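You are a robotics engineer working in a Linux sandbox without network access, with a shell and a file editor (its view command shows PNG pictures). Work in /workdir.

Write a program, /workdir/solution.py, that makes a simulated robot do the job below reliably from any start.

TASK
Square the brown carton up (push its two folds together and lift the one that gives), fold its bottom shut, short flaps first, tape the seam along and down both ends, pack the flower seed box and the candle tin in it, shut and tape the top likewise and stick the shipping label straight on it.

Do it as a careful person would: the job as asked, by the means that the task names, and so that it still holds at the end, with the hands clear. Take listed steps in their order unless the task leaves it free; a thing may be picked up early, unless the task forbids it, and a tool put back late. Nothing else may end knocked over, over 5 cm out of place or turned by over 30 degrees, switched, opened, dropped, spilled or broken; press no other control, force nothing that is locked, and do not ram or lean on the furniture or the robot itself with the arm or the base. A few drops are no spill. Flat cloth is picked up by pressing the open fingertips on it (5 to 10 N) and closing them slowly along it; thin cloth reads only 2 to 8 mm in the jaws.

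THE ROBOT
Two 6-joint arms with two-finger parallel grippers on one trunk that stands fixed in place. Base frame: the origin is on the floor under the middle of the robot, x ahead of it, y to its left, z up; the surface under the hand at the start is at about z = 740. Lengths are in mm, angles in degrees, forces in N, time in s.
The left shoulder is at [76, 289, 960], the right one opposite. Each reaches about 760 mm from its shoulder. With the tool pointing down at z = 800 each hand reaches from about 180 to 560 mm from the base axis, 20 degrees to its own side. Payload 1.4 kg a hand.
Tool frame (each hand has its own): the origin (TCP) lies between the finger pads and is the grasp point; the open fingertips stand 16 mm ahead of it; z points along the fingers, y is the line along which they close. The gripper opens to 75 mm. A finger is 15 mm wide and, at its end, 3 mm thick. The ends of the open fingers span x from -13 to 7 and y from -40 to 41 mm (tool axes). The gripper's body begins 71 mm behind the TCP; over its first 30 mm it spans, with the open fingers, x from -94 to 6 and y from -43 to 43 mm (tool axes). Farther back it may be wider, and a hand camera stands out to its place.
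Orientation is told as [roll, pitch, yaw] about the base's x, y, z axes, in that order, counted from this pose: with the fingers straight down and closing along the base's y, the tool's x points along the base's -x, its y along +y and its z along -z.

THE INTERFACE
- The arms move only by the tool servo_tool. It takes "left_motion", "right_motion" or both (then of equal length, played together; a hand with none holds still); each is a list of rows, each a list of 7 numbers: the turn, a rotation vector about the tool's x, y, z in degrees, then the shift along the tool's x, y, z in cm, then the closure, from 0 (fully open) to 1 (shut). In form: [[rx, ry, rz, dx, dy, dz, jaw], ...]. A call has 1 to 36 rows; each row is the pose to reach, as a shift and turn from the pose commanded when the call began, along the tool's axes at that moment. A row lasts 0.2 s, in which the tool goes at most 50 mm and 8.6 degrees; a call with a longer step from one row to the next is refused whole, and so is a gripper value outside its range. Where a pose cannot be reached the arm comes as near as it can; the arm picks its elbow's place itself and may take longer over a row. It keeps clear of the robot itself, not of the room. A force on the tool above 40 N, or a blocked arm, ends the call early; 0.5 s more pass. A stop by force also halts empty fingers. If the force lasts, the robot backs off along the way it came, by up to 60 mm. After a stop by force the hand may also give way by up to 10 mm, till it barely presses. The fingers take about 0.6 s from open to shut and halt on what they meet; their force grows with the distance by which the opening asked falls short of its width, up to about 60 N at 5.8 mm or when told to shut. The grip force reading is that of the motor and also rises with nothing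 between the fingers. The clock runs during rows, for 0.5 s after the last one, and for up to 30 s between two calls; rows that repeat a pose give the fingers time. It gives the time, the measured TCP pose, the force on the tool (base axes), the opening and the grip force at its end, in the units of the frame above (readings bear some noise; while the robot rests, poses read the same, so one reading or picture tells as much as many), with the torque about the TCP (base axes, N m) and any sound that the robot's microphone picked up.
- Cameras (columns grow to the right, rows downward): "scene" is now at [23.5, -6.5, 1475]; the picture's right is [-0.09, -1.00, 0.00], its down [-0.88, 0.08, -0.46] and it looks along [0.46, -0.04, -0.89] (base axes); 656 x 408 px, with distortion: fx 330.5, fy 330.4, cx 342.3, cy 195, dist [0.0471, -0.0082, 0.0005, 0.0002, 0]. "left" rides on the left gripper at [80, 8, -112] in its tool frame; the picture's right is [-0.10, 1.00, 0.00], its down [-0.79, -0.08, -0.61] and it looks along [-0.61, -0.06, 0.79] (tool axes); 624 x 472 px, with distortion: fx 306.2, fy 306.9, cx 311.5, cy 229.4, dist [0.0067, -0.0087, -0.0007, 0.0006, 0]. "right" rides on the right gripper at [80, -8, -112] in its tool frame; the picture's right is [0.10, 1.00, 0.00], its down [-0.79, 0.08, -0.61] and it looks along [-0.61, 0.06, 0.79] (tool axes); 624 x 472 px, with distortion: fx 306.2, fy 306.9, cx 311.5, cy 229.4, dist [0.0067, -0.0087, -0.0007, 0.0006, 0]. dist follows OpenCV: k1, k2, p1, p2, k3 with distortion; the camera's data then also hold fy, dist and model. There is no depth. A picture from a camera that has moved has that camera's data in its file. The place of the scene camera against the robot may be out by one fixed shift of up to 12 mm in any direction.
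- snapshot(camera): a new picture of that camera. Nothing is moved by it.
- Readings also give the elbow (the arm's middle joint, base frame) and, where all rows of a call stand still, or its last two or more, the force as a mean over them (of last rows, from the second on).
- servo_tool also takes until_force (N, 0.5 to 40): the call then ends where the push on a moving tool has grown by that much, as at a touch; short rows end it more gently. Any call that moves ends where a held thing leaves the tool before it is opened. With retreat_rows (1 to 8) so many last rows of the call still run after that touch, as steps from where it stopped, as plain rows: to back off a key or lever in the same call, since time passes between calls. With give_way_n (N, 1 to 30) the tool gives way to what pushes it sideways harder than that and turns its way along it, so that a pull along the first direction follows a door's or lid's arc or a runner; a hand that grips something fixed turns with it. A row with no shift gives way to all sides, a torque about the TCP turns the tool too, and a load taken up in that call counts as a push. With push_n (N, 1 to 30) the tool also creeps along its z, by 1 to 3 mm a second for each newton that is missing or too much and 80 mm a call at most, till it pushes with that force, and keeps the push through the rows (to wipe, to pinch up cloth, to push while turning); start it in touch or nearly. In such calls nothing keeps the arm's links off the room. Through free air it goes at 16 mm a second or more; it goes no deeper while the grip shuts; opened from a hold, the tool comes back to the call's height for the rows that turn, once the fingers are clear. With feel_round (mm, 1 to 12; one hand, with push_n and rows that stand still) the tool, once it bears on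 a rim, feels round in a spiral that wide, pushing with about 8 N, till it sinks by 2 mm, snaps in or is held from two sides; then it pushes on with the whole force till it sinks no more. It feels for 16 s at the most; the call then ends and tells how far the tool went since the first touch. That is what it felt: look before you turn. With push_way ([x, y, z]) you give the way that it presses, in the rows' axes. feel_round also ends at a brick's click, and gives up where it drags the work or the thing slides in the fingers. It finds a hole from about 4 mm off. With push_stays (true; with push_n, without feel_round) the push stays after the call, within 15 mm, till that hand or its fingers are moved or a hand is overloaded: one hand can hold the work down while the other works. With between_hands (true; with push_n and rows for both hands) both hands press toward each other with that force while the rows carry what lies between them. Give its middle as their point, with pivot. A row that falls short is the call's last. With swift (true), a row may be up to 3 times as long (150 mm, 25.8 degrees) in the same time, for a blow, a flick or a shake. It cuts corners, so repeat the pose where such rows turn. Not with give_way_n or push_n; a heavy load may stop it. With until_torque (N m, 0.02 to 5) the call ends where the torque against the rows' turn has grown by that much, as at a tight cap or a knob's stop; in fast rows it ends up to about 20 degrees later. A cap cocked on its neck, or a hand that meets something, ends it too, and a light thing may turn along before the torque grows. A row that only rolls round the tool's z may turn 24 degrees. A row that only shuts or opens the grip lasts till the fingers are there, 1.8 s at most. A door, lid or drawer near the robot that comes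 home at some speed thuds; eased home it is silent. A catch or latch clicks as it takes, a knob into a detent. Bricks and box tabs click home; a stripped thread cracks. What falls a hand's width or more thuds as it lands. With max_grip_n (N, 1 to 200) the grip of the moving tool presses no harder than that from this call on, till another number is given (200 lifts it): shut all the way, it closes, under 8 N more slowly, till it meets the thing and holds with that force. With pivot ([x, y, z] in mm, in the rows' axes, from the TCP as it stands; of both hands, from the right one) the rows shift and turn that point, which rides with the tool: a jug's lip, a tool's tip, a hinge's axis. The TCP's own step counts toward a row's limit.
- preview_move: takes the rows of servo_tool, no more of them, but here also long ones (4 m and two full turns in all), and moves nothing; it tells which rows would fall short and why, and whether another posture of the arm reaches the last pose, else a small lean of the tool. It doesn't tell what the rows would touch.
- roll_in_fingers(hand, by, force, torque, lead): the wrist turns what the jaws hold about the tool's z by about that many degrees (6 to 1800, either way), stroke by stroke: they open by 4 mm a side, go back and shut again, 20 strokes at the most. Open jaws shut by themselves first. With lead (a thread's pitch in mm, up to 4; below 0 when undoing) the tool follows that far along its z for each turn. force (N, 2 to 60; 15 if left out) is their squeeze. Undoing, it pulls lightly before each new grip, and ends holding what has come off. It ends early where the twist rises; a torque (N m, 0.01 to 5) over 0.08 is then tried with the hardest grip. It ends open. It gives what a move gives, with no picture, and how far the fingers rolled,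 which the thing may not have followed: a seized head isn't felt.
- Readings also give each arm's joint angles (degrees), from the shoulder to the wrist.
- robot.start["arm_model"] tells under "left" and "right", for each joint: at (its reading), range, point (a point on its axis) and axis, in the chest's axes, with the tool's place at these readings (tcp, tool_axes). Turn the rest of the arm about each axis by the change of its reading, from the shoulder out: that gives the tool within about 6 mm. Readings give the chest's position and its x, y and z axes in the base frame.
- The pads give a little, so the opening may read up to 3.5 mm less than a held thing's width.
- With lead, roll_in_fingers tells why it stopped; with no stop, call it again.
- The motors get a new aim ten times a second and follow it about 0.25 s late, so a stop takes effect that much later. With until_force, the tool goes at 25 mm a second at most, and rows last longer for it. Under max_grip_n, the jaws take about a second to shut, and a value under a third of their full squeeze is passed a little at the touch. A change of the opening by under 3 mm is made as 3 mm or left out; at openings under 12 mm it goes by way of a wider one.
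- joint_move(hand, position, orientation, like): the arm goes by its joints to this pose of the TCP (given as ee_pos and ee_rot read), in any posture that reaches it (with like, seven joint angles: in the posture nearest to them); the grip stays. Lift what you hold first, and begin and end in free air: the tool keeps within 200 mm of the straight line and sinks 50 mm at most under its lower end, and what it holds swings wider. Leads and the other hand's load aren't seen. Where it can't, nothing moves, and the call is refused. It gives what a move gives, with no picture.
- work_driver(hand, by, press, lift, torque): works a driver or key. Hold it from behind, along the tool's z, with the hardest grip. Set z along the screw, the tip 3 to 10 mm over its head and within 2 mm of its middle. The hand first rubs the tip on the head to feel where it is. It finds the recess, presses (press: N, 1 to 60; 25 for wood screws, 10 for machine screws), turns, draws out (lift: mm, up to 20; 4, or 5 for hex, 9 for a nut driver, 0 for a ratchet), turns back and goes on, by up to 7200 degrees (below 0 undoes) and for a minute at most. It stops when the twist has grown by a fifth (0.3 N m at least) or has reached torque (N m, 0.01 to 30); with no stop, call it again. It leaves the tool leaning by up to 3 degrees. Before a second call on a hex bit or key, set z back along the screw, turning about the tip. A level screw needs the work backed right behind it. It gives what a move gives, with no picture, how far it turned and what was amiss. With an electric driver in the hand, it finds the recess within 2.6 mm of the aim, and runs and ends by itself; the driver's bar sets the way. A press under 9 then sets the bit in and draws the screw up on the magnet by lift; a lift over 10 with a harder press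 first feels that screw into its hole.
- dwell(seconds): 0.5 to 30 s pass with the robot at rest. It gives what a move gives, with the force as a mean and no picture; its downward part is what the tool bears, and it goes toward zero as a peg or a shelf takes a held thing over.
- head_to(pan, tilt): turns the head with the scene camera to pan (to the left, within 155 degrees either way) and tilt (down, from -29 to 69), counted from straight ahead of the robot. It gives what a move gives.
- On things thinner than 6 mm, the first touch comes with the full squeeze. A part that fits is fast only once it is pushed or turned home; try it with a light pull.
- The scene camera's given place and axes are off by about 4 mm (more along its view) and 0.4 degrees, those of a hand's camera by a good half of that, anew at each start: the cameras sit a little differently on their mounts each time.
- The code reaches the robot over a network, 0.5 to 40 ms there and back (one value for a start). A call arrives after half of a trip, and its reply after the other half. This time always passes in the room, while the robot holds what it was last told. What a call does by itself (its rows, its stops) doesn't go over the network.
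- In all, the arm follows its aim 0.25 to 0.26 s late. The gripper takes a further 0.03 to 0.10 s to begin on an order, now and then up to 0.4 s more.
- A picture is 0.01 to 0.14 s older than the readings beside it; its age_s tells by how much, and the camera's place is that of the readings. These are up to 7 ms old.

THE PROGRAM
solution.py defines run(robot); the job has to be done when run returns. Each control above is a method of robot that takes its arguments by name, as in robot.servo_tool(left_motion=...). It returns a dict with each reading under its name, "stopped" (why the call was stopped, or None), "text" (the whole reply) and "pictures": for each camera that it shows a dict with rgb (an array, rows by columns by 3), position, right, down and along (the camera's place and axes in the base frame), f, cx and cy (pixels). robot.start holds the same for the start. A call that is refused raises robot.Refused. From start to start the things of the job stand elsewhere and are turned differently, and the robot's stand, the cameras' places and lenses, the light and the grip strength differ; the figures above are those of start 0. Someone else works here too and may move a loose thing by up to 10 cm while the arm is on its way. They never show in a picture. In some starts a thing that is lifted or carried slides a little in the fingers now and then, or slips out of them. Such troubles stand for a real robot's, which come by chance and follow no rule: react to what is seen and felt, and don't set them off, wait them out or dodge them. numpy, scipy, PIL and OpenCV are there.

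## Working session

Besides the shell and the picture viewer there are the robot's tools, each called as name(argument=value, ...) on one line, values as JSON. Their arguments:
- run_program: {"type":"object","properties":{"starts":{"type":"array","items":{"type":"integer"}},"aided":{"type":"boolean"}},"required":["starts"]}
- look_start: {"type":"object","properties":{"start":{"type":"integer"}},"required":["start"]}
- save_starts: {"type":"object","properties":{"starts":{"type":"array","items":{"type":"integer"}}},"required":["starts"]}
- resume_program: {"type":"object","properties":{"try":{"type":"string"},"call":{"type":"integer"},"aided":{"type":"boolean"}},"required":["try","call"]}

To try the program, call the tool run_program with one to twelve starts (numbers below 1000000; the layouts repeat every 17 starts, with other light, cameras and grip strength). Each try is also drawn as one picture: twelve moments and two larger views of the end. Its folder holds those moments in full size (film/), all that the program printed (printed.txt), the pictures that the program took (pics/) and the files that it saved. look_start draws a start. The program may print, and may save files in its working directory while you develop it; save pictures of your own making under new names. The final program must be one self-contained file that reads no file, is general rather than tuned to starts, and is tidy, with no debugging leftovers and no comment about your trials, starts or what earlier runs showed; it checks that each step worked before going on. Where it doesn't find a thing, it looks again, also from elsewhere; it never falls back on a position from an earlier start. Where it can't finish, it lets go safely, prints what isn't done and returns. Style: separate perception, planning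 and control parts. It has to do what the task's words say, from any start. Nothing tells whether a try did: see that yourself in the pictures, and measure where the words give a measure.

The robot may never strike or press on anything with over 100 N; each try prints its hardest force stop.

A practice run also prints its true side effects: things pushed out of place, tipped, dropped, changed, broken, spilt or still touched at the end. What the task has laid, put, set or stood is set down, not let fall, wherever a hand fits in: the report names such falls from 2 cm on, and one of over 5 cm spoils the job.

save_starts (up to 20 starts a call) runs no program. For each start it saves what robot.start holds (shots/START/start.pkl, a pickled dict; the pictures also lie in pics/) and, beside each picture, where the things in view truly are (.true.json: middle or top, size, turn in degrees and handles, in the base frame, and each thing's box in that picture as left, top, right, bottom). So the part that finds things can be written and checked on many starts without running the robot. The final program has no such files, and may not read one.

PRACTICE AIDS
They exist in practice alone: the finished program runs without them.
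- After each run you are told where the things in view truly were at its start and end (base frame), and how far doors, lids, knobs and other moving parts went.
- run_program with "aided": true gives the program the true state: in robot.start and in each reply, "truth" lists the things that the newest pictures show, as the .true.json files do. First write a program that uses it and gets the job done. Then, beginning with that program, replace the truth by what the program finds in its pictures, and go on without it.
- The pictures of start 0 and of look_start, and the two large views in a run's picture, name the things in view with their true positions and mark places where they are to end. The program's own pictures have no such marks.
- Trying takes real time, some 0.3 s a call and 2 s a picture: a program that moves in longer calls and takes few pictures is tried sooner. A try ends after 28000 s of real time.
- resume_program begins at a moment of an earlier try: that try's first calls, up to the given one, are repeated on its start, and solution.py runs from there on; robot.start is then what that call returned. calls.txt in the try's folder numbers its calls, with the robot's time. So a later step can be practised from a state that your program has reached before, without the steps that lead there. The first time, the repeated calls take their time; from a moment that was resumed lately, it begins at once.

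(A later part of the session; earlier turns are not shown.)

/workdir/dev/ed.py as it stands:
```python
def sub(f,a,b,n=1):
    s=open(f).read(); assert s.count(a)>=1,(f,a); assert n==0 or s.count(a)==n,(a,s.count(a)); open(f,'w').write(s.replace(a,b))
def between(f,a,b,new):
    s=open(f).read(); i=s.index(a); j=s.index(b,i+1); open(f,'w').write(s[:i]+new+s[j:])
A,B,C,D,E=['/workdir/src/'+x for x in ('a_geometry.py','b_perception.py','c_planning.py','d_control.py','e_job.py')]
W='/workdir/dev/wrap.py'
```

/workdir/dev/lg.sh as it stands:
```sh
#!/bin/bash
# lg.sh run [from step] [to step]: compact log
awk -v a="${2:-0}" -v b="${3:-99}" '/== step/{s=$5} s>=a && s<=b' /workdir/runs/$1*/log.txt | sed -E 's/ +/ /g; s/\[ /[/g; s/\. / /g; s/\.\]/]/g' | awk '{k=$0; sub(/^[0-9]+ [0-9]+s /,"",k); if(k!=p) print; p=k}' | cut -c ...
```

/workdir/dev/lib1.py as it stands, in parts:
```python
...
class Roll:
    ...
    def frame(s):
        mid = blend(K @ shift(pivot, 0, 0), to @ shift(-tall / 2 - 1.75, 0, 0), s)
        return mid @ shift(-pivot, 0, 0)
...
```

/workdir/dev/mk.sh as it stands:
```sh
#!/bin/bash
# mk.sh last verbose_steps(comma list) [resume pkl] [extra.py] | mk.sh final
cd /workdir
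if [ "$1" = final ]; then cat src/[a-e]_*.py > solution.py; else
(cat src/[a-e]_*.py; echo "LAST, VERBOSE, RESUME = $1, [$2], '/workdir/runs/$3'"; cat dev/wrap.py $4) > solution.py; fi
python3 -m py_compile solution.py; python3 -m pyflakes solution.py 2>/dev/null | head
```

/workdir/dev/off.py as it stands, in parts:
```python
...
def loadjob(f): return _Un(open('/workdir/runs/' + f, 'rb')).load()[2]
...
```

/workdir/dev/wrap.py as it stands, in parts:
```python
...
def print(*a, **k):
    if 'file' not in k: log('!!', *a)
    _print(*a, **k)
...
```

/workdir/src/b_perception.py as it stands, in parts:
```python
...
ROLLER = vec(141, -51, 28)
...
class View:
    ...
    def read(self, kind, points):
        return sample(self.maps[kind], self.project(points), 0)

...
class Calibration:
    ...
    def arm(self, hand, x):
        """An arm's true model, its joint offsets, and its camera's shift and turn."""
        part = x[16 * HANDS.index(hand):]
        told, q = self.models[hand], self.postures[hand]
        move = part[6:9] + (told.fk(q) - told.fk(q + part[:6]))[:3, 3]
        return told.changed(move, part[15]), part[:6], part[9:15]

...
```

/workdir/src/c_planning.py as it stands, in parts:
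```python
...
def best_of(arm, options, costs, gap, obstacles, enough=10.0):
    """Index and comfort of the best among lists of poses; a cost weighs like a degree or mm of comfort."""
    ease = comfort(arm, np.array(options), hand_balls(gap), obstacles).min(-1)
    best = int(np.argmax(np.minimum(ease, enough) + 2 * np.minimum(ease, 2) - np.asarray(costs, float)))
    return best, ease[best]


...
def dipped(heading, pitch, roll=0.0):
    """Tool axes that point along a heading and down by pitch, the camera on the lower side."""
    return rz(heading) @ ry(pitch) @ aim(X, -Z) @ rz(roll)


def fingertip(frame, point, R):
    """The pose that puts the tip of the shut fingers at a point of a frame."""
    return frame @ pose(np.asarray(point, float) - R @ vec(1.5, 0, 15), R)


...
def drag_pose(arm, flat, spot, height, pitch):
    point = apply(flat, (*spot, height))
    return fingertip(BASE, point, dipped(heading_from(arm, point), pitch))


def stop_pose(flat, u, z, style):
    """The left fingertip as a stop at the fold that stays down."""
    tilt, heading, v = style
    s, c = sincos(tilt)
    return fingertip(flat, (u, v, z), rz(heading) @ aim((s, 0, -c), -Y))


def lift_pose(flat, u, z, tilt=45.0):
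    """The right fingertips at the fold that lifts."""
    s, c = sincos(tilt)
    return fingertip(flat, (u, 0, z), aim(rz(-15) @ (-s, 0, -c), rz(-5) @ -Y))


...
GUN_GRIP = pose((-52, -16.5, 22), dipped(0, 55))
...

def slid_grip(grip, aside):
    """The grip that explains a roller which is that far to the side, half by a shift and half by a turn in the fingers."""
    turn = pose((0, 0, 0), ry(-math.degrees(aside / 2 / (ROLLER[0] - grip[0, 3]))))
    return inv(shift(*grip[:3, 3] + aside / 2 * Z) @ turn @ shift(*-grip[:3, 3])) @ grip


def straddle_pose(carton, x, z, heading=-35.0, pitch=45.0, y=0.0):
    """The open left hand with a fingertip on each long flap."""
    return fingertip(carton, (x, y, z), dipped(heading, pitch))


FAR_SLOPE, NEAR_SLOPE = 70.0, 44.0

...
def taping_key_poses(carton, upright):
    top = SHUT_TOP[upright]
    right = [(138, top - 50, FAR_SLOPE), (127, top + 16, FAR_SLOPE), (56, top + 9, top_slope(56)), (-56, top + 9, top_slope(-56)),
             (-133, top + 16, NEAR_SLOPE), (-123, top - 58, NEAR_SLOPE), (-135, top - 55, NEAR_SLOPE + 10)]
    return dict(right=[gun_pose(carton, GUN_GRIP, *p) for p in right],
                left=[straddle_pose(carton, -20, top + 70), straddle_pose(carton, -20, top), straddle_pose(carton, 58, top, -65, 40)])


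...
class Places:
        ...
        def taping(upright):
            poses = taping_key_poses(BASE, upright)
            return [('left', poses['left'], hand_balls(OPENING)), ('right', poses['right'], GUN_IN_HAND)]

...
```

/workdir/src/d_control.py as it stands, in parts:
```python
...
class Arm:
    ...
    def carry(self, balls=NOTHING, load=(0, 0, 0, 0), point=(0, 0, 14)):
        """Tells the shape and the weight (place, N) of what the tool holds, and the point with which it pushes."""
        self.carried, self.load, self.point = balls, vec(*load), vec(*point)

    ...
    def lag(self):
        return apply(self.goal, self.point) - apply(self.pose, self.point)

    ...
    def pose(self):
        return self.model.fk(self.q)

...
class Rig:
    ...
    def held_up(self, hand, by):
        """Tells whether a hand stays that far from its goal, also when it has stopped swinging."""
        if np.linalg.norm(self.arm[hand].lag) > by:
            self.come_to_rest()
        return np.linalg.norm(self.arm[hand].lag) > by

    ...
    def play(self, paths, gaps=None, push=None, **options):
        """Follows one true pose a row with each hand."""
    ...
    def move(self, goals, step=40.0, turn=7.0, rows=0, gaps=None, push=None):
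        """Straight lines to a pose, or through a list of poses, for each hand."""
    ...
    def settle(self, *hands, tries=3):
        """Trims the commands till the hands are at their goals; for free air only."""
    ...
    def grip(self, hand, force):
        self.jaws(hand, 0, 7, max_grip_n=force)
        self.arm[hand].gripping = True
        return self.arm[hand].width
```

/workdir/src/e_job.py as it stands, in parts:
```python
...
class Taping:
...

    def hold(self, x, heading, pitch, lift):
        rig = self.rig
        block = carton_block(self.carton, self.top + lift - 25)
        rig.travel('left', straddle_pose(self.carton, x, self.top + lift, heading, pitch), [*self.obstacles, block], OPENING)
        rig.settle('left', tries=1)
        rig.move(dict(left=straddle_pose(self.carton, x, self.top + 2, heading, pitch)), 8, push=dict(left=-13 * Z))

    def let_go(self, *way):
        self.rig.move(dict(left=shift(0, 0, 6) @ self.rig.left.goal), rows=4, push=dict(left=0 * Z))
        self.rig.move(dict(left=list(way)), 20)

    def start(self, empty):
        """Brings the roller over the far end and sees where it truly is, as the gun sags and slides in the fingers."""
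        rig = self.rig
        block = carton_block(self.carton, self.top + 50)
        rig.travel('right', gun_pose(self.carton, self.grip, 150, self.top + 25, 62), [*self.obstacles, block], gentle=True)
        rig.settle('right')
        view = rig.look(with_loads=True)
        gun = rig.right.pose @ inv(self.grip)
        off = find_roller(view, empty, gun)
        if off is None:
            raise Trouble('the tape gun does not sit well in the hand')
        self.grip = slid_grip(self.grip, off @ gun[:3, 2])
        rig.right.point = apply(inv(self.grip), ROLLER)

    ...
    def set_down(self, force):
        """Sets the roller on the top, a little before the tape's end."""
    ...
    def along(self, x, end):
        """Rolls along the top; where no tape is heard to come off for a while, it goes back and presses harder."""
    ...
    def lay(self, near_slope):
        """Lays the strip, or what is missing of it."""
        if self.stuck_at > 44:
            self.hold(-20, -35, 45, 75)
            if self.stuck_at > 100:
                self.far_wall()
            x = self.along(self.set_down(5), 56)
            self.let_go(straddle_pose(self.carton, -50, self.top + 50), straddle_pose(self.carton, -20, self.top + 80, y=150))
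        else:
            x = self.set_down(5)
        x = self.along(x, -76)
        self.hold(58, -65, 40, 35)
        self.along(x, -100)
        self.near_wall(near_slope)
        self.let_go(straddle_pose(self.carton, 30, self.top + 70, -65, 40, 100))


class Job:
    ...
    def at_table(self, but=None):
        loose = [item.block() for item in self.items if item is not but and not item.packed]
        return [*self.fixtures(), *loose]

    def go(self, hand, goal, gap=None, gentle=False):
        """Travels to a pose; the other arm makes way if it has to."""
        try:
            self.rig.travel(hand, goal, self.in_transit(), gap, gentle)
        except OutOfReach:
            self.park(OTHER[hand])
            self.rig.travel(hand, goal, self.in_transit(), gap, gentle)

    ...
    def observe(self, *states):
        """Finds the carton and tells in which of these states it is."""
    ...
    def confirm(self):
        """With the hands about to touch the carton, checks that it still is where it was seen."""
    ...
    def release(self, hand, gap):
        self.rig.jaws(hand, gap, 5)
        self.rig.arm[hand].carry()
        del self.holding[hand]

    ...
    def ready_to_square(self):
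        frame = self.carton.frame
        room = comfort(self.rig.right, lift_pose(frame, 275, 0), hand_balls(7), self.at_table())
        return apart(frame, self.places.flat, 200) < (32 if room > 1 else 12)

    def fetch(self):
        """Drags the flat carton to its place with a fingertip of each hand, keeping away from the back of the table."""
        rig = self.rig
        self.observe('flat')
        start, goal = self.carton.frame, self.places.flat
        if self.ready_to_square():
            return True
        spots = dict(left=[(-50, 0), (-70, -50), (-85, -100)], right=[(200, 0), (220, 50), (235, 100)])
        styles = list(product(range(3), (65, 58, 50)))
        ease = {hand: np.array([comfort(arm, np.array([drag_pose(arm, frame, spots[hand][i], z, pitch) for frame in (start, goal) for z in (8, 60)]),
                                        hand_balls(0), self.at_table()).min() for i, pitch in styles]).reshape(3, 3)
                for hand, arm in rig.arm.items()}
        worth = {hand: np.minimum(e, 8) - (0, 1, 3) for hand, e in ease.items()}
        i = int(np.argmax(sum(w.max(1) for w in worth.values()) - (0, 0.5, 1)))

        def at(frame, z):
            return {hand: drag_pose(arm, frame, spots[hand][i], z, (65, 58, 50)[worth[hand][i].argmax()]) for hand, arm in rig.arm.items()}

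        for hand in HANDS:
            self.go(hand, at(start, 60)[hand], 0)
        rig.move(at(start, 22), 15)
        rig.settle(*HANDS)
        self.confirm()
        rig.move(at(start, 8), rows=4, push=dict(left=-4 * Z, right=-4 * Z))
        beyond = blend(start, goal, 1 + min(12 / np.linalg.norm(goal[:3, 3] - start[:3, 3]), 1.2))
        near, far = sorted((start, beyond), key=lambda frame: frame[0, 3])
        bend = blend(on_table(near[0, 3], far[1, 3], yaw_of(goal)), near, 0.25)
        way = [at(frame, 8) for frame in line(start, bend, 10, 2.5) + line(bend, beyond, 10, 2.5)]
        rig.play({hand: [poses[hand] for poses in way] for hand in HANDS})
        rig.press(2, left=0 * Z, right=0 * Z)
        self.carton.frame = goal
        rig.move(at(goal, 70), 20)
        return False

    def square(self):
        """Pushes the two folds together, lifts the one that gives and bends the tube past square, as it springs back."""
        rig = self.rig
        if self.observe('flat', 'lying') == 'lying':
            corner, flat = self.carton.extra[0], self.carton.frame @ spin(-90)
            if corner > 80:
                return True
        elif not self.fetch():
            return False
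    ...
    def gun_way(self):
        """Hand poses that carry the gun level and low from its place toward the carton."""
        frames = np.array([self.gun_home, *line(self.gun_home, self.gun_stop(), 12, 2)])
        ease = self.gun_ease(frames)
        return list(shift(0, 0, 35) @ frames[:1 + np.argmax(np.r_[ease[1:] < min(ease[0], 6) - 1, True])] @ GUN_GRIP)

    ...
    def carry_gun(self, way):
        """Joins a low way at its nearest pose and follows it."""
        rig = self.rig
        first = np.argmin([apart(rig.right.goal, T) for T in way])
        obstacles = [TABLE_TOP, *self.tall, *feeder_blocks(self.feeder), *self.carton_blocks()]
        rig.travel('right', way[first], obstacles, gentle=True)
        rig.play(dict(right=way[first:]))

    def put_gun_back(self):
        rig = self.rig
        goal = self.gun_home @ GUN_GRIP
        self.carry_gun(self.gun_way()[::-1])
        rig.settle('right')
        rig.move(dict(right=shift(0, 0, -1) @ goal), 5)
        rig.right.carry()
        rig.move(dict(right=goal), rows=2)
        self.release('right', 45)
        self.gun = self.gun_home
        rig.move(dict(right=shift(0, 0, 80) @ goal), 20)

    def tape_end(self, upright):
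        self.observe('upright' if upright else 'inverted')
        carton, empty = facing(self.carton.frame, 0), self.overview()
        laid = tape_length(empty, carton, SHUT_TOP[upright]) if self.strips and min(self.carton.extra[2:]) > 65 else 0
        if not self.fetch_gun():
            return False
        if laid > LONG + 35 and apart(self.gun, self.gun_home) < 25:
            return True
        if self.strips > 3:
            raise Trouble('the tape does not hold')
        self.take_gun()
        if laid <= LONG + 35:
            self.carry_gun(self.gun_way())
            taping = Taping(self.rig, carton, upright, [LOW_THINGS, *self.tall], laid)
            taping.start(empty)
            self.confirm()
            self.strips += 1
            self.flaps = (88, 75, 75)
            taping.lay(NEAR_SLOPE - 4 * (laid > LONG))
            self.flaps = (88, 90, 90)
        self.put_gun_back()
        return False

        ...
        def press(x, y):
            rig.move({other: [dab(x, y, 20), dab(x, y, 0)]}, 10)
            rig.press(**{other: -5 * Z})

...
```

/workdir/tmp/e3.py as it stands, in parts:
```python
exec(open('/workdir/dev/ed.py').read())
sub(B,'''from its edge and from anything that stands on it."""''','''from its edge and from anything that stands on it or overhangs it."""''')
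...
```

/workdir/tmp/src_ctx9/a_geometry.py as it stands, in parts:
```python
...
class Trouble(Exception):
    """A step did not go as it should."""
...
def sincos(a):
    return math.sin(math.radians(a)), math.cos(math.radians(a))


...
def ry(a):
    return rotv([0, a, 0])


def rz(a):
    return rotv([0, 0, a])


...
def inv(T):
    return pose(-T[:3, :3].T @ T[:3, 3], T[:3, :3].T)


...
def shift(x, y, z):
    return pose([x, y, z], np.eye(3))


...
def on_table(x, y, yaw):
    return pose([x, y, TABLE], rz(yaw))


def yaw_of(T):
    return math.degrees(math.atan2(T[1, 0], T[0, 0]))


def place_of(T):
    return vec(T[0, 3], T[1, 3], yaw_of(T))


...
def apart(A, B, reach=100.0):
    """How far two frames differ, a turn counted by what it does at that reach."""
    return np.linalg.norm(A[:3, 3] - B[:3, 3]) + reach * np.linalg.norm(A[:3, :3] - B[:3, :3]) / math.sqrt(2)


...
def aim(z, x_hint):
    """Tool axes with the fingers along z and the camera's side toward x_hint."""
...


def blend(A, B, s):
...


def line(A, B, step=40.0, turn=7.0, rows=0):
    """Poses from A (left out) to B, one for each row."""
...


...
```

```bash
cd /workdir; awk '$1>=515 && $1<=695 {printf "%s:%s ", $1, substr($4,1,1)}' runs/077_start36/calls.txt | sed -E 's/[0-9]+:p //g'; echo; dev/lg.sh 077_start36 10 10 | grep -v " roll " | awk '$1>=600 && $1<=700' | cut -c1-150; sed -n 130,251p src/a_geometry.py
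```

```text
516:s 518:s 520:s 521:j 523:s 524:j 526:s 527:j 529:s 530:j 532:s 533:j 535:s 536:j 538:s 539:j 541:s 542:j 544:s 546:s 547:j 549:s 550:j 552:s 553:j 555:s 556:j 558:s 559:j 561:s 562:j 564:s 565:j 567:s 569:s 570:j 572:s 573:j 575:s 576:j 578:s 579:j 581:s 582:j 584:s 585:j 587:s 588:j 590:s 592:s 594:s 595:j 597:s 598:j 600:s 601:j 603:s 604:j 606:s 607:j 609:s 610:j 612:s 613:j 615:s 616:j 618:s 619:j 621:s 622:j 624:s 625:j 627:s 629:s 631:s 633:s 635:s 637:s 639:s 641:s 643:s 645:s 647:s 649:s 651:s 653:s 654:s 656:s 658:s 660:s 662:s 663:d 664:d 665:s 667:s 669:s 670:d 671:s 673:s 675:s 677:s 679:s 681:s 683:s 685:s 687:s 689:s 691:s 693:s 695:s 
602 648s SHORT right hand would fall short: row 1, 2, 3 (row 1: the arm would meet the other arm; short by 30.0 mm and 4.0 degrees; no clear posture r
605 650s SHORT right hand would fall short: row 1, 2, 3 (row 1: the arm would meet the other arm; short by 39.0 mm and 4.0 degrees; no clear posture r
608 651s SHORT right hand would fall short: row 1, 2, 3, 4 (row 1: the arm would meet the other arm; short by 30.0 mm and 2.0 degrees; no clear postur
611 653s SHORT right hand would fall short: row 1, 2, 3, 4 (row 1: the arm would meet the other arm; short by 38.0 mm and 2.0 degrees; no clear postur
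614 654s SHORT right hand would fall short: row 1, 2, 3, 4 (row 1: the arm would meet the other arm; short by 43.0 mm and 2.0 degrees; no clear postur
617 656s SHORT right hand would fall short: row 1, 2, 3, 4, 5 (row 1: the arm would meet the other arm; short by 36.0 mm and 1.0 degrees; another post
620 657s SHORT right hand would fall short: row 1, 2, 3, 4, 5 (row 1: the arm would meet the other arm; short by 41.0 mm and 1.0 degrees; another post
623 659s SHORT right hand would fall short: row 1, 2, 3, 4, 5 (row 1: the arm would meet the other arm; short by 45.0 mm and 1.0 degrees; another post
625 660s !! trouble: the tape does not come off the roll
654 695s pic BB=90 FB=90 FT=2 LB=90 RB=90 w=88 c[477, 110, 866] y135 t90
654 695s find carton [419.8 63.5 -45.1] [90 88 75 73] q0.93
654 695s tape length -149
654 695s find tape gun [526.7 -641.7 15.8] [] q0.72
665 705s refit q0.77 d12
665 705s approach right tape gun [536.3 -636.2 15.1]
671 709s refit q0.69 d6
679 714s grip right 22.0
693 737s settle ('right', '488,4,1131', 'lag', '-43,42,-32', '38,2,101,12,99,118')
693 737s !! trouble: the right hand is held up by something

def to_rpy(R):
    return Rotation.from_matrix(R @ np.diag([-1.0, 1.0, -1.0])).as_euler('xyz', degrees=True)


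def aim(z, x_hint):
    """Tool axes with the fingers along z and the camera's side toward x_hint."""
    z = unit(z)
    x = unit(np.asarray(x_hint, float) - z * np.dot(x_hint, z))
    return np.column_stack([x, np.cross(z, x), z])


def blend(A, B, s):
    R = A[:3, :3] @ rotv(s * logr(A[:3, :3].T @ B[:3, :3]))
    return pose(A[:3, 3] + s * (B[:3, 3] - A[:3, 3]), R)


def line(A, B, step=40.0, turn=7.0, rows=0):
    """Poses from A (left out) to B, one for each row."""
    n = max(1, rows, math.ceil(np.linalg.norm(B[:3, 3] - A[:3, 3]) / step),
            math.ceil(np.linalg.norm(logr(A[:3, :3].T @ B[:3, :3])) / turn))
    return [blend(A, B, (i + 1) / n) for i in range(n)]


def corners(low, high):
    return np.array(list(product(*zip(low, high))), float)


def cylinder(x, y, radius, low, high):
    a = np.radians(np.arange(0, 360, 15))
    return np.vstack([np.c_[x + radius * np.cos(a), y + radius * np.sin(a), np.full(24, z)] for z in (low, high)])


class ArmModel:
    """Forward and closed-form inverse kinematics of one arm, in the base frame."""
    USED = [0, 1, 3, 4, 5, 6]
    HOME = vec(0, 0, 90, 0, 90, 0)

    def __init__(self, model, chest):
        at = np.array(model['at'], float)[self.USED]
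        self.lo, self.hi = np.array(model['range'], float)[self.USED].T
        T = np.eye(4)
        points, axes = [], []
        for i, d in zip(self.USED, self.HOME - at):
            p, a = np.array(model['point'][i]) + chest, unit(model['axis'][i])
            points.append(T[:3, :3] @ p + T[:3, 3])
            axes.append(np.round(T[:3, :3] @ a))
            T = T @ pose(p - rotv(a * d) @ p, rotv(a * d))
        tcp = T[:3, :3] @ (np.array(model['tcp']) + chest) + T[:3, 3]
        self.sign = vec(axes[0][2], 1, 1, 1, axes[4][2], axes[5][0])
        self.foot = vec(points[0][0], points[0][1], points[1][2])
        self.shoulder = points[1][0] - points[0][0]
        self.upper = points[2][2] - points[1][2]
        fore = points[3] - points[2]
        self.fore, self.crank = math.hypot(fore[0], fore[2]), math.atan2(fore[2], fore[0])
        self.link = points[4][0] - points[3][0]
        self.tip = vec(points[5][2] - tcp[2], 0, tcp[0] - points[4][0])

    def chain(self, q):
        """Tool poses and the shoulder, elbow, wrist and hand joints for joint angles (..., 6)."""
        a1, a2, a3, a4, a5, a6 = np.moveaxis(np.radians(np.asarray(q, float) - self.HOME) * self.sign, -1, 0)
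        zero = np.zeros_like(a1)
        out = np.stack([np.cos(a1), np.sin(a1), zero], -1)
        side = np.stack([-np.sin(a1), np.cos(a1), zero], -1)

        def dip(a):
            return out * np.cos(a)[..., None] - vec(0, 0, 1) * np.sin(a)[..., None]

        shoulder = self.foot + self.shoulder * out
        elbow = shoulder + self.upper * dip(a2 - math.pi / 2)
        wrist = elbow + self.fore * dip(a2 + a3 - self.crank)
        ahead, under = dip(a2 + a3 + a4), dip(a2 + a3 + a4 + math.pi / 2)
        hand = wrist + self.link * ahead
        z = ahead * np.cos(a5)[..., None] + side * np.sin(a5)[..., None]
        x = under * np.cos(a6)[..., None] + np.cross(z, under) * np.sin(a6)[..., None]
        T = np.zeros(np.shape(a1) + (4, 4))
        T[..., :3, :] = np.stack([x, np.cross(z, x), z, hand + self.tip[0] * x + self.tip[2] * z], -1)
        T[..., 3, 3] = 1
        return T, np.stack([shoulder, elbow, wrist, hand], -2)

    def fk(self, q):
        return self.chain(q)[0]

    def ik(self, T):
        """Joint angles for tool poses (..., 4, 4); an arm too short shows as an elbow angle below range."""
        T = np.asarray(T, float)
        x, z = T[..., :3, 0], T[..., :3, 2]
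        hand = T[..., :3, 3] - self.tip[0] * x - self.tip[2] * z - self.foot
        a1 = np.arctan2(hand[..., 1], hand[..., 0])
        c, s = np.cos(a1), np.sin(a1)
        a5 = np.arcsin(np.clip(z[..., 1] * c - z[..., 0] * s, -1, 1))
        pitch = np.arctan2(-z[..., 2], z[..., 0] * c + z[..., 1] * s)
        r = np.hypot(hand[..., 0], hand[..., 1]) - self.shoulder - self.link * np.cos(pitch)
        h = hand[..., 2] + self.link * np.sin(pitch)
        cos = (r * r + h * h - self.upper ** 2 - self.fore ** 2) / (2 * self.upper * self.fore)
        bend = np.arccos(np.clip(cos, -1, 1)) - np.maximum(cos - 1, 0)
        a2 = np.arctan2(r, h) - np.arctan2(self.fore * np.sin(bend), self.upper + self.fore * np.cos(bend))
        a3 = bend - math.pi / 2 + self.crank
        under = np.stack([-np.sin(pitch) * c, -np.sin(pitch) * s, -np.cos(pitch)], -1)
        a6 = np.arctan2((x * np.cross(z, under)).sum(-1), (x * under).sum(-1))
        return np.degrees(np.stack([a1, a2, a3, pitch - a2 - a3, a5, a6], -1)) * self.sign + self.HOME

    def jacobian(self, q, at=(0, 0, 0)):
        """Millimetres that a point of the tool goes for each degree of each joint (6, 3)."""
        T = self.fk(q + np.vstack([np.zeros(6), 0.01 * np.eye(6)]))
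        p = T[:, :3, 3] + T[:, :3, :3] @ np.asarray(at, float)
        return 100 * (p[1:] - p[0])

    def torques(self, q, force, at=(0, 0, 0)):
        """Joint torques (N m) that make a point of the tool push with this force."""
        return self.jacobian(q, at) @ np.asarray(force, float) / (1000 * math.radians(1))

    def margin(self, q):
        return np.minimum(q - self.lo, self.hi - q).min(-1)

    def changed(self, move, extra):
        """The same arm with its foot moved and a longer tool."""
        other = copy.copy(self)
        other.foot, other.tip = self.foot + move, self.tip + extra * Z
        return other
```

```bash
cd /workdir; grep -H "!! trouble" runs/0[5-8]*/log.txt | sed -E 's/runs\///; s/\/log.txt:[0-9]+ [0-9]+s !! trouble://' | sort | uniq -c | awk '{$1=$1};1' | grep -v "no free way" | cut -c1-120; grep -H "roller off" runs/0[67]*/log.txt | sed -E 's/runs\///; s/\/log.txt:[0-9]+ [0-9]+s roller off//; s/ +/ /g' | tr '\n' ';'
```

```text
1 061_start15 stopped in row 4 (right hand): the held thing left the tool
1 061_start15 the carton has been moved
1 062_start15 the carton has been moved
1 063_start15 stopped in row 9 (right hand): the held thing left the tool
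1 063_start15 the tape does not come off the roll
1 064_start0 stopped in row 7 (left hand): the held thing left the tool
1 064_start0 stopped in row 9 (left hand): the held thing left the tool
4 064_start0 the candle tin does not go in
1 065_start0 stopped in row 13 (right hand): the held thing left the tool
1 065_start0 the left hand is held up by something
2 065_start0 the tape does not come off the roll
1 065_start0 the tape does not hold
1 066_start0 the carton has been moved
5 069_start17 the tape gun does not sit well in the hand
1 069_start18 stopped in row 11 (left hand): the arm was blocked (hand on something outside)
1 069_start18 stopped in row 13 (left hand): the arm was blocked (hand on something outside)
1 069_start18 stopped in row 2 (left hand): the arm was blocked
1 069_start18 stopped in row 25 (left hand): the arm was blocked (hand on something outside)
3 069_start18 stopped in row 3 (left hand): the arm was blocked
2 069_start18 stopped in row 3 (left hand): the arm was blocked (hand on something outside)
1 069_start18 stopped in row 4 (left hand): the arm was blocked
1 069_start18 stopped in row 4 (left hand): the arm was blocked (hand on something outside)
3 069_start18 stopped in row 5 (left hand): the arm was blocked
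5 069_start18 stopped in row 6 (left hand): the arm was blocked
1 069_start18 stopped in row 6 (left hand): the arm was blocked (forearm on something outside)
1 069_start19 stopped in row 27 (left hand): the arm was blocked (forearm on something outside)
1 069_start19 the flower seed box is not between the fingers
4 069_start19 the flower seed box is not to be seen
3 069_start21 the left hand is held up by something
5 069_start21 the tape gun does not sit well in the hand
1 069_start23 stopped in row 16 (right hand): the held thing left the tool
4 069_start23 the tape gun is not to be seen
1 069_start30 stopped in row 2 (left hand): the arm was blocked
1 069_start30 stopped in row 22 (left hand): the arm was blocked (hand on something outside)
5 069_start30 stopped in row 3 (left hand): the arm was blocked
1 069_start30 stopped in row 3 (left hand): the arm was blocked (forearm on something outside)
1 069_start30 stopped in row 3 (left hand): the arm was blocked (hand on something outside)
3 069_start30 stopped in row 4 (left hand): the arm was blocked
1 069_start30 stopped in row 4 (left hand): the arm was blocked (forearm on something outside)
3 069_start30 stopped in row 5 (left hand): the arm was blocked
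1 069_start30 stopped in row 6 (left hand): the arm was blocked
2 069_start30 stopped in row 8 (left hand): the arm was blocked
1 069_start30 stopped in row 9 (left hand): the arm was blocked (hand on something outside)
4 071_start17 the carton is not to be seen
1 071_start17 the flap is not between the fingers
1 071_start17 the right hand is held up by something
1 071_start18 the right hand is held up by something
5 071_start21 the flap is not between the fingers
1 072_start17 the flower seed box does not go in
5 072_start19 the right hand is held up by something
1 074_start19 the flower seed box has been moved
5 074_start19 the tape gun is out of reach
1 074_start22 stopped in row 1 (right hand): the force on the tool passed its limit at 40 N (the readings are from after
1 074_start22 stopped in row 6 (right hand): the held thing left the tool
5 074_start22 the right hand is held up by something
1 074_start24 stopped in row 17 (right hand): the held thing left the tool
1 074_start24 stopped in row 7 (left hand): the held thing left the tool
2 074_start24 the left hand has come down on something
1 074_start30 the candle tin has been moved
5 074_start30 the right hand is held up by something
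1 077_start26 stopped in row 5 (left hand): the held thing left the tool
1 077_start26 stopped in row 6 (left hand): the held thing left the tool
1 077_start27 stopped in row 7 (right hand): the held thing left the tool
2 077_start27 the flap is not between the fingers
4 077_start27 the right hand is held up by something
5 077_start31 the left hand is held up by something
2 077_start32 the flap is not between the fingers
4 077_start36 the right hand is held up by something
1 077_start36 the tape does not come off the roll
069_start17 None;069_start17 None;069_start17 None;069_start17 None;069_start17 None;069_start21 None;069_start21 None;069_start21 None;069_start21 None;069_start21 None;071_start18 [-5.6 -3.2 -5. ];071_start18 [-4.7 -7.6 -3.2];072_start17 [ 1.8 -2.6 2.3];072_start17 [ 3.1 -4.6 3.1];072_start21 [-2.7 -6.2 -1.5];072_start21 [-0.2 6.3 -1.5];072_start21 [ 0.3 -6.3 0.9];072_start23 [ 1.2 -5.7 2.4];072_start23 [ 5.6 -12. 6. ];074_start22 [-1.2 -4.6 -0.2];074_start22 [ 3.2 -7.7 4. ];074_start24 [-0.1 8.1 -1.7];074_start24 [ 1.8 -10.6 2.5];074_start25 [-0.3 -2.8 0.3];074_start25 [ 4.5 -5.5 4.5];077_start26 [-0.2 -5.1 0.8];077_start26 [ 2.4 -9.4 2.9];077_start27 [ 4.6 34.6 -2.5];077_start28 [ 0.7 -3.4 1.4];077_start28 [ 2.6 -10. 3.3];077_start29 [ 0.1 -1.9 0.4];077_start29 [ 1.8 -1.6 1.7];077_start32 [-0.9 4.6 -1.8];077_start33 [-0.8 -6.1 0.4];077_start36 [ 2.9 -6.9 4.3];
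```

```bash
cd /workdir
cat > tmp/e4.py <<'EOF'
exec(open('/workdir/dev/ed.py').read())
between(C,"def stop_pose","def lift_pose",'''def plan_drag(arms, start, goal, obstacles):
    """The spot and the pitch of each fingertip on the flat carton; the right one alone if the left does not reach it."""
    def touch(hand, spot):
        pitches = (65, 58, 50)
        options = [[drag_pose(arms[hand], frame, spot, z, pitch) for frame in (start, goal) for z in (8, 60)] for pitch in pitches]
        best, ease = best_of(arms[hand], options, (0, 1, 3), 0, obstacles, 8)
        return min(ease, 8), (spot, pitches[best])

    pairs = [(touch('left', (75 - u, -v)), touch('right', (75 + u, v))) for u, v in ((125, 0), (145, 50), (160, 100))]
    (reach, left), (_, right) = max(pairs, key=lambda pair: sum(ease + 0.15 * pitch for ease, (_, pitch) in pair))
    if reach < 4 and apart(start, goal, 0) > 120:
        return dict(right=touch('right', (75, 0))[1])
    return dict(left=left, right=right)


def stop_pose(flat, u, z, style):
    """The left fingertip as a stop at the fold that stays down."""
    tilt, heading, v = style
    s, c = sincos(tilt)
    return fingertip(flat, (u, v, z), rz(heading) @ aim((s, 0, -c), -Y))


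''')
between(E,"    def fetch(self)","    def square(",'''    def fetch(self):
        """Drags the flat carton to its place with the fingertips, keeping away from the back of the table."""
        rig = self.rig
        self.observe('flat')
        start, goal = self.carton.frame, self.places.flat
        if self.ready_to_square():
            return True
        touches = plan_drag(rig.arm, start, goal, self.at_table())

        def at(frame, z):
            return {hand: drag_pose(rig.arm[hand], frame, spot, z, pitch) for hand, (spot, pitch) in touches.items()}

        if len(touches) == 1:
            goal = pose(blend(start, goal, 0.45)[:3, 3], start[:3, :3])
            way = line(start, goal, 10)
        else:
            beyond = blend(start, goal, 1 + min(12 / apart(start, goal, 0), 1.2))
            near, far = sorted((start, beyond), key=lambda frame: frame[0, 3])
            bend = blend(on_table(near[0, 3], far[1, 3], yaw_of(goal)), near, 0.25)
            way = line(start, bend, 10, 2.5) + line(bend, beyond, 10, 2.5)
        for hand, ready in at(start, 60).items():
            self.go(hand, ready, 0)
        rig.move(at(start, 22), 15)
        rig.settle(*touches)
        self.confirm()
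        rig.move(at(start, 8), rows=4, push=dict.fromkeys(touches, -(8 - 2 * len(touches)) * Z))
        rig.play({hand: [at(frame, 8)[hand] for frame in way] for hand in touches})
        rig.press(2, **dict.fromkeys(touches, 0 * Z))
        self.carton.frame = goal
        rig.move(at(goal, 70), 20)
        return False

''')
# taping exit
sub(E,"self.hold(-20, -35, 45, 75)","self.hold(-25, -35, 75)")
sub(E,"self.hold(58, -65, 40, 35)","self.hold(58, -65, 35)")
sub(E,"def hold(self, x, heading, pitch, lift):","def hold(self, x, heading, lift):")
sub(E,"self.top + lift, heading, pitch)","self.top + lift, heading)")
sub(E,"self.top + 2, heading, pitch)","self.top + 2, heading)")
sub(E,"x = self.along(self.set_down(5), 56)\n            self.let_go(straddle_pose(self.carton, -50, self.top + 50), straddle_pose(self.carton, -20, self.top + 80, y=150))",
      "x = self.along(self.set_down(5), 58)\n            self.let_go(-35, (-35, 30, 24), (-35, 60, 38), (-20, 150, 80))")
sub(E,"self.let_go(straddle_pose(self.carton, 30, self.top + 70, -65, 40, 100))","self.let_go(-65, (30, 100, 70))")
between(E,"    def let_go","    def start(",'''    def let_go(self, heading, *way):
        rig = self.rig
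        rig.move(dict(left=shift(0, 0, 6) @ rig.left.goal), rows=4, push=dict(left=0 * Z))
        rig.move(dict(left=[straddle_pose(self.carton, x, self.top + z, heading, y) for x, y, z in way]), 20)
        if rig.held_up('left', 40):
            raise Trouble('the left hand does not get clear')

''')
between(C,"def straddle_pose","FAR_SLOPE, NEAR",'''def straddle_pose(carton, x, z, heading, y=0.0):
    """The open left hand with a fingertip on each long flap."""
    return fingertip(carton, (x, y, z), dipped(heading, 40))


''')
sub(C,"left=[straddle_pose(carton, -20, top + 70), straddle_pose(carton, -20, top), straddle_pose(carton, 58, top, -65, 40)])","left=[straddle_pose(carton, *p) for p in ((-25, top + 70, -35), (-25, top, -35), (58, top, -65))])")
# slid grip
between(C,"def slid_grip","def straddle_pose",'''def slid_grip(grip, aside):
    """The grip that explains a roller which is that far to the side, by a small shift and a turn in the fingers."""
    slide = np.clip(aside / 2, -6, 6)
    turn = pose((0, 0, 0), ry(-math.degrees((aside - slide) / (ROLLER[0] - grip[0, 3]))))
    return inv(shift(*grip[:3, 3] + slide * Z) @ turn @ shift(*-grip[:3, 3])) @ grip


''')
between(E,"    def put_gun_back","    def tape_end",'''    def put_gun_back(self):
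        rig = self.rig
        goal = self.gun_home @ GUN_GRIP
        self.carry_gun(self.gun_way()[::-1])
        if rig.right.lag[2] > -6:
            rig.settle('right')
        rig.move(dict(right=shift(0, 0, -1) @ goal), 5)
        rig.right.carry()
        rig.move(dict(right=goal), rows=2)
        self.release('right', 45)
        self.gun = self.gun_home
        rig.move(dict(right=shift(0, 0, 80) @ goal), 20)

''')
EOF
python3 tmp/e4.py; grep -n "def find_roller" -A22 src/b_perception.py; grep -n "def find_gun" -A12 src/b_perception.py; grep -n "def search" -A28 src/b_perception.py; grep -n "def find_box" -B22 -A14 src/b_perception.py
```

```text
337:def find_roller(view, empty, gun):
338-    """How far the upright gun's roller is from where that frame puts it, or None; empty is the same view without it."""
339-    view.hidden |= (cv2.dilate(empty.maps['card'], np.ones((3, 3))) > 0) & (np.abs(view.tones - empty.tones).max(0) < 0.22)
340-    roller = apply(gun, ROLLER)
341-    sight = pose(roller, aim(roller - view.T[:3, 3], gun[:3, 2]))
342-    tape = [np.vstack([cylinder(*ROLLER[:2], 12, 5, 53), cylinder(115, -15, 1, 5, 53)]), gun_shape()['card'][0]]
343-    layers = dict(card=[apply(inv(sight) @ gun, solid) for solid in tape])
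344-    match = Match(view, lambda: layers, sight, 50)
345-    frames = [sight @ shift(x, y, 0) for x in range(-40, 41, 5) for y in range(-25, 26, 5)]
346-    seen = refine(view, lambda: layers, max(frames, key=lambda frame: match.score(layers, frame)))
347-    return seen.frame[:3, 3] - roller if seen.quality > 0.3 else None
348-
349-
350-def find_poster(view):
351-    """The leaning poster, by where its paper meets the table; the frame lies under the middle of its foot."""
352-    red, blue, light = view.tones
353-    paper = np.float32((np.hypot(red - 0.22, blue - 0.08) < 0.13) & (light > -0.15) & (view.hidden == 0))
354-    foot = np.array(list(product((8, -8), range(-200, 201, 20), (0,))), float)
355-    beside = np.array(list(product((8, 20), (-235, -220, 220, 235), (0,))), float)
356-    places = np.array(list(product(range(520, 881, 5), range(-550, 101, 15), (0,))), float)
357-    best = Seen(None, (), -1.0)
358-    for yaw in range(-20, 21, 2):
359-        on = sample(paper, view.project(places[:, None] + apply(on_table(0, 0, yaw), np.vstack([foot, beside]))), 0)
313:def find_gun(view):
314-    cores = around(view.blobs('green', 54, 35), 6, 6, range(-90, 91, 6))
315-    return search(view, gun_shape, [frame @ shift(-39, -8, 0) for frame in cores])
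316-
317-
318-def find_spare_roll(view):
319-    return search(view, spare_roll_shape, around([p for p in view.blobs('card', 24, 30) if p[0] < 600 and p[1] > 150], 30, 10, [0]))
320-
321-
322-def find_feeder(view):
323-    return search(view, feeder_shape, around(view.blobs('dark', 60, 40), 60, 10, range(-60, 61, 12)))
324-
325-
271:def search(view, shape, frames):
272-    """The best fit of a shape, starting from the most promising of these frames."""
273-    layers, frames = shape(), np.array(frames).reshape(-1, 4, 4)
274-    if not len(frames):
275-        return Seen(None, (), -1.0)
276-    tries = []
277-    for i in np.argsort(-promise(view, layers, frames))[:400]:
278-        if len(tries) < 3 and all(apart(frames[i], frame, 60) > 35 for frame in tries):
279-            tries.append(frames[i])
280-    best = max((refine(view, shape, frame) for frame in tries), key=lambda seen: seen.quality)
281-    return refine(view, shape, best.frame)
282-
283-
284-def around(places, reach, step, yaws):
285-    """Frames on the table in a grid round each place."""
286-    k = np.arange(-reach, reach + 1, step)
287-    turns = [on_table(0, 0, yaw) for yaw in yaws]
288-    return [shift(p[0] + x, p[1] + y, 0) @ turn for p in places for x in k for y in k for turn in turns]
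289-
290-
291-def find_carton(view, shape, near, yaws, extra, spread):
292-    """The opened carton near a frame; its outlines at different yaws are alike, so several are fitted."""
293-    layers = shape(*extra)
294-    match = Match(view, lambda: layers, near, 200)
295-    tries = []
296-    for yaw in yaws:
297-        frames = np.array(around([near[:3, 3]], 156, 12, [yaw]))
298-        tries.append(max(frames[np.argsort(-promise(view, layers, frames))[:15]], key=lambda frame: match.score(layers, frame)))
299-    tries = sorted(tries, key=lambda frame: -match.score(layers, frame))[:3]
283-
284-def around(places, reach, step, yaws):
285-    """Frames on the table in a grid round each place."""
286-    k = np.arange(-reach, reach + 1, step)
287-    turns = [on_table(0, 0, yaw) for yaw in yaws]
288-    return [shift(p[0] + x, p[1] + y, 0) @ turn for p in places for x in k for y in k for turn in turns]
289-
290-
291-def find_carton(view, shape, near, yaws, extra, spread):
292-    """The opened carton near a frame; its outlines at different yaws are alike, so several are fitted."""
293-    layers = shape(*extra)
294-    match = Match(view, lambda: layers, near, 200)
295-    tries = []
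296-    for yaw in yaws:
297-        frames = np.array(around([near[:3, 3]], 156, 12, [yaw]))
298-        tries.append(max(frames[np.argsort(-promise(view, layers, frames))[:15]], key=lambda frame: match.score(layers, frame)))
299-    tries = sorted(tries, key=lambda frame: -match.score(layers, frame))[:3]
300-    fits = [refine(view, shape, refine(view, lambda: layers, frame).frame, extra, spread) for frame in tries]
301-    best = max(fits, key=lambda seen: seen.pixels)
302-    return refine(view, shape, best.frame, best.extra, spread)
303-
304-
305:def find_box(view):
306-    return search(view, box_shape, around(view.blobs('green', 40, 30), 8, 8, range(0, 180, 15)))
307-
308-
309-def find_tin(view):
310-    return search(view, tin_shape, around(view.blobs('yellow', 36, 22), 8, 8, [0]))
311-
312-
313-def find_gun(view):
314-    cores = around(view.blobs('green', 54, 35), 6, 6, range(-90, 91, 6))
315-    return search(view, gun_shape, [frame @ shift(-39, -8, 0) for frame in cores])
316-
317-
318-def find_spare_roll(view):
319-    return search(view, spare_roll_shape, around([p for p in view.blobs('card', 24, 30) if p[0] < 600 and p[1] > 150], 30, 10, [0]))
```

```bash
cd /workdir; cat > tmp/e5.py <<'EOF'
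exec(open('/workdir/dev/ed.py').read())
sub(E,"True])] @ GUN_GRIP)","True])] @ self.holding['right'][1])")
sub(E,"        goal = self.gun_home @ GUN_GRIP\n","        goal = self.gun_home @ self.holding['right'][1]\n")
sub(E,"            taping.start(empty)\n","            taping.start(empty)\n            self.holding['right'] = None, taping.grip\n")
EOF
python3 tmp/e5.py; cat > tmp/dr.py <<'EOF'
exec(open('/workdir/dev/off.py').read())
for f in sorted(glob.glob('runs/07[47]*/state5.pkl')):
    job=loadjob(f[5:]); job.__dict__.setdefault('clutter',[])
    print(f[5:16],place_of(job.carton.frame).round(),plan_drag(job.rig.arm,job.carton.frame,job.places.flat,job.at_table()))
EOF
python3 tmp/dr.py; dev/mk.sh 17 ""
```

```text
074_start19 [ 464. -229.  -93.] {'left': ((-70, -50), 65), 'right': ((220, 50), 65)}
074_start20 [ 471. -236.  -85.] {'left': ((-85, -100), 65), 'right': ((235, 100), 65)}
074_start22 [ 474. -182.  -65.] {'left': ((-70, -50), 65), 'right': ((220, 50), 65)}
074_start24 [ 437. -166. -105.] {'left': ((-50, 0), 65), 'right': ((200, 0), 65)}
074_start25 [ 417. -166.  -86.] {'left': ((-50, 0), 65), 'right': ((200, 0), 65)}
074_start30 [ 385. -218. -100.] {'left': ((-50, 0), 65), 'right': ((200, 0), 65)}
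077_start26 [ 481. -252.  -89.] {'left': ((-85, -100), 65), 'right': ((235, 100), 65)}
077_start27 [ 332. -188. -100.] {'left': ((-70, -50), 65), 'right': ((220, 50), 65)}
077_start28 [ 410. -254.  -72.] {'left': ((-85, -100), 65), 'right': ((235, 100), 65)}
077_start29 [ 444. -135.  -78.] {'left': ((-50, 0), 65), 'right': ((200, 0), 65)}
077_start31 [ 544. -338. -115.] {'right': ((75, 0), 65)}
077_start32 [369. -48. -66.] {'left': ((-50, 0), 65), 'right': ((200, 0), 65)}
077_start33 [ 394. -210.  -89.] {'left': ((-50, 0), 65), 'right': ((200, 0), 65)}
077_start36 [ 465. -229.  -93.] {'left': ((-70, -50), 65), 'right': ((220, 50), 65)}
077_start37 [ 471. -236.  -85.] {'left': ((-85, -100), 65), 'right': ((235, 100), 65)}
```

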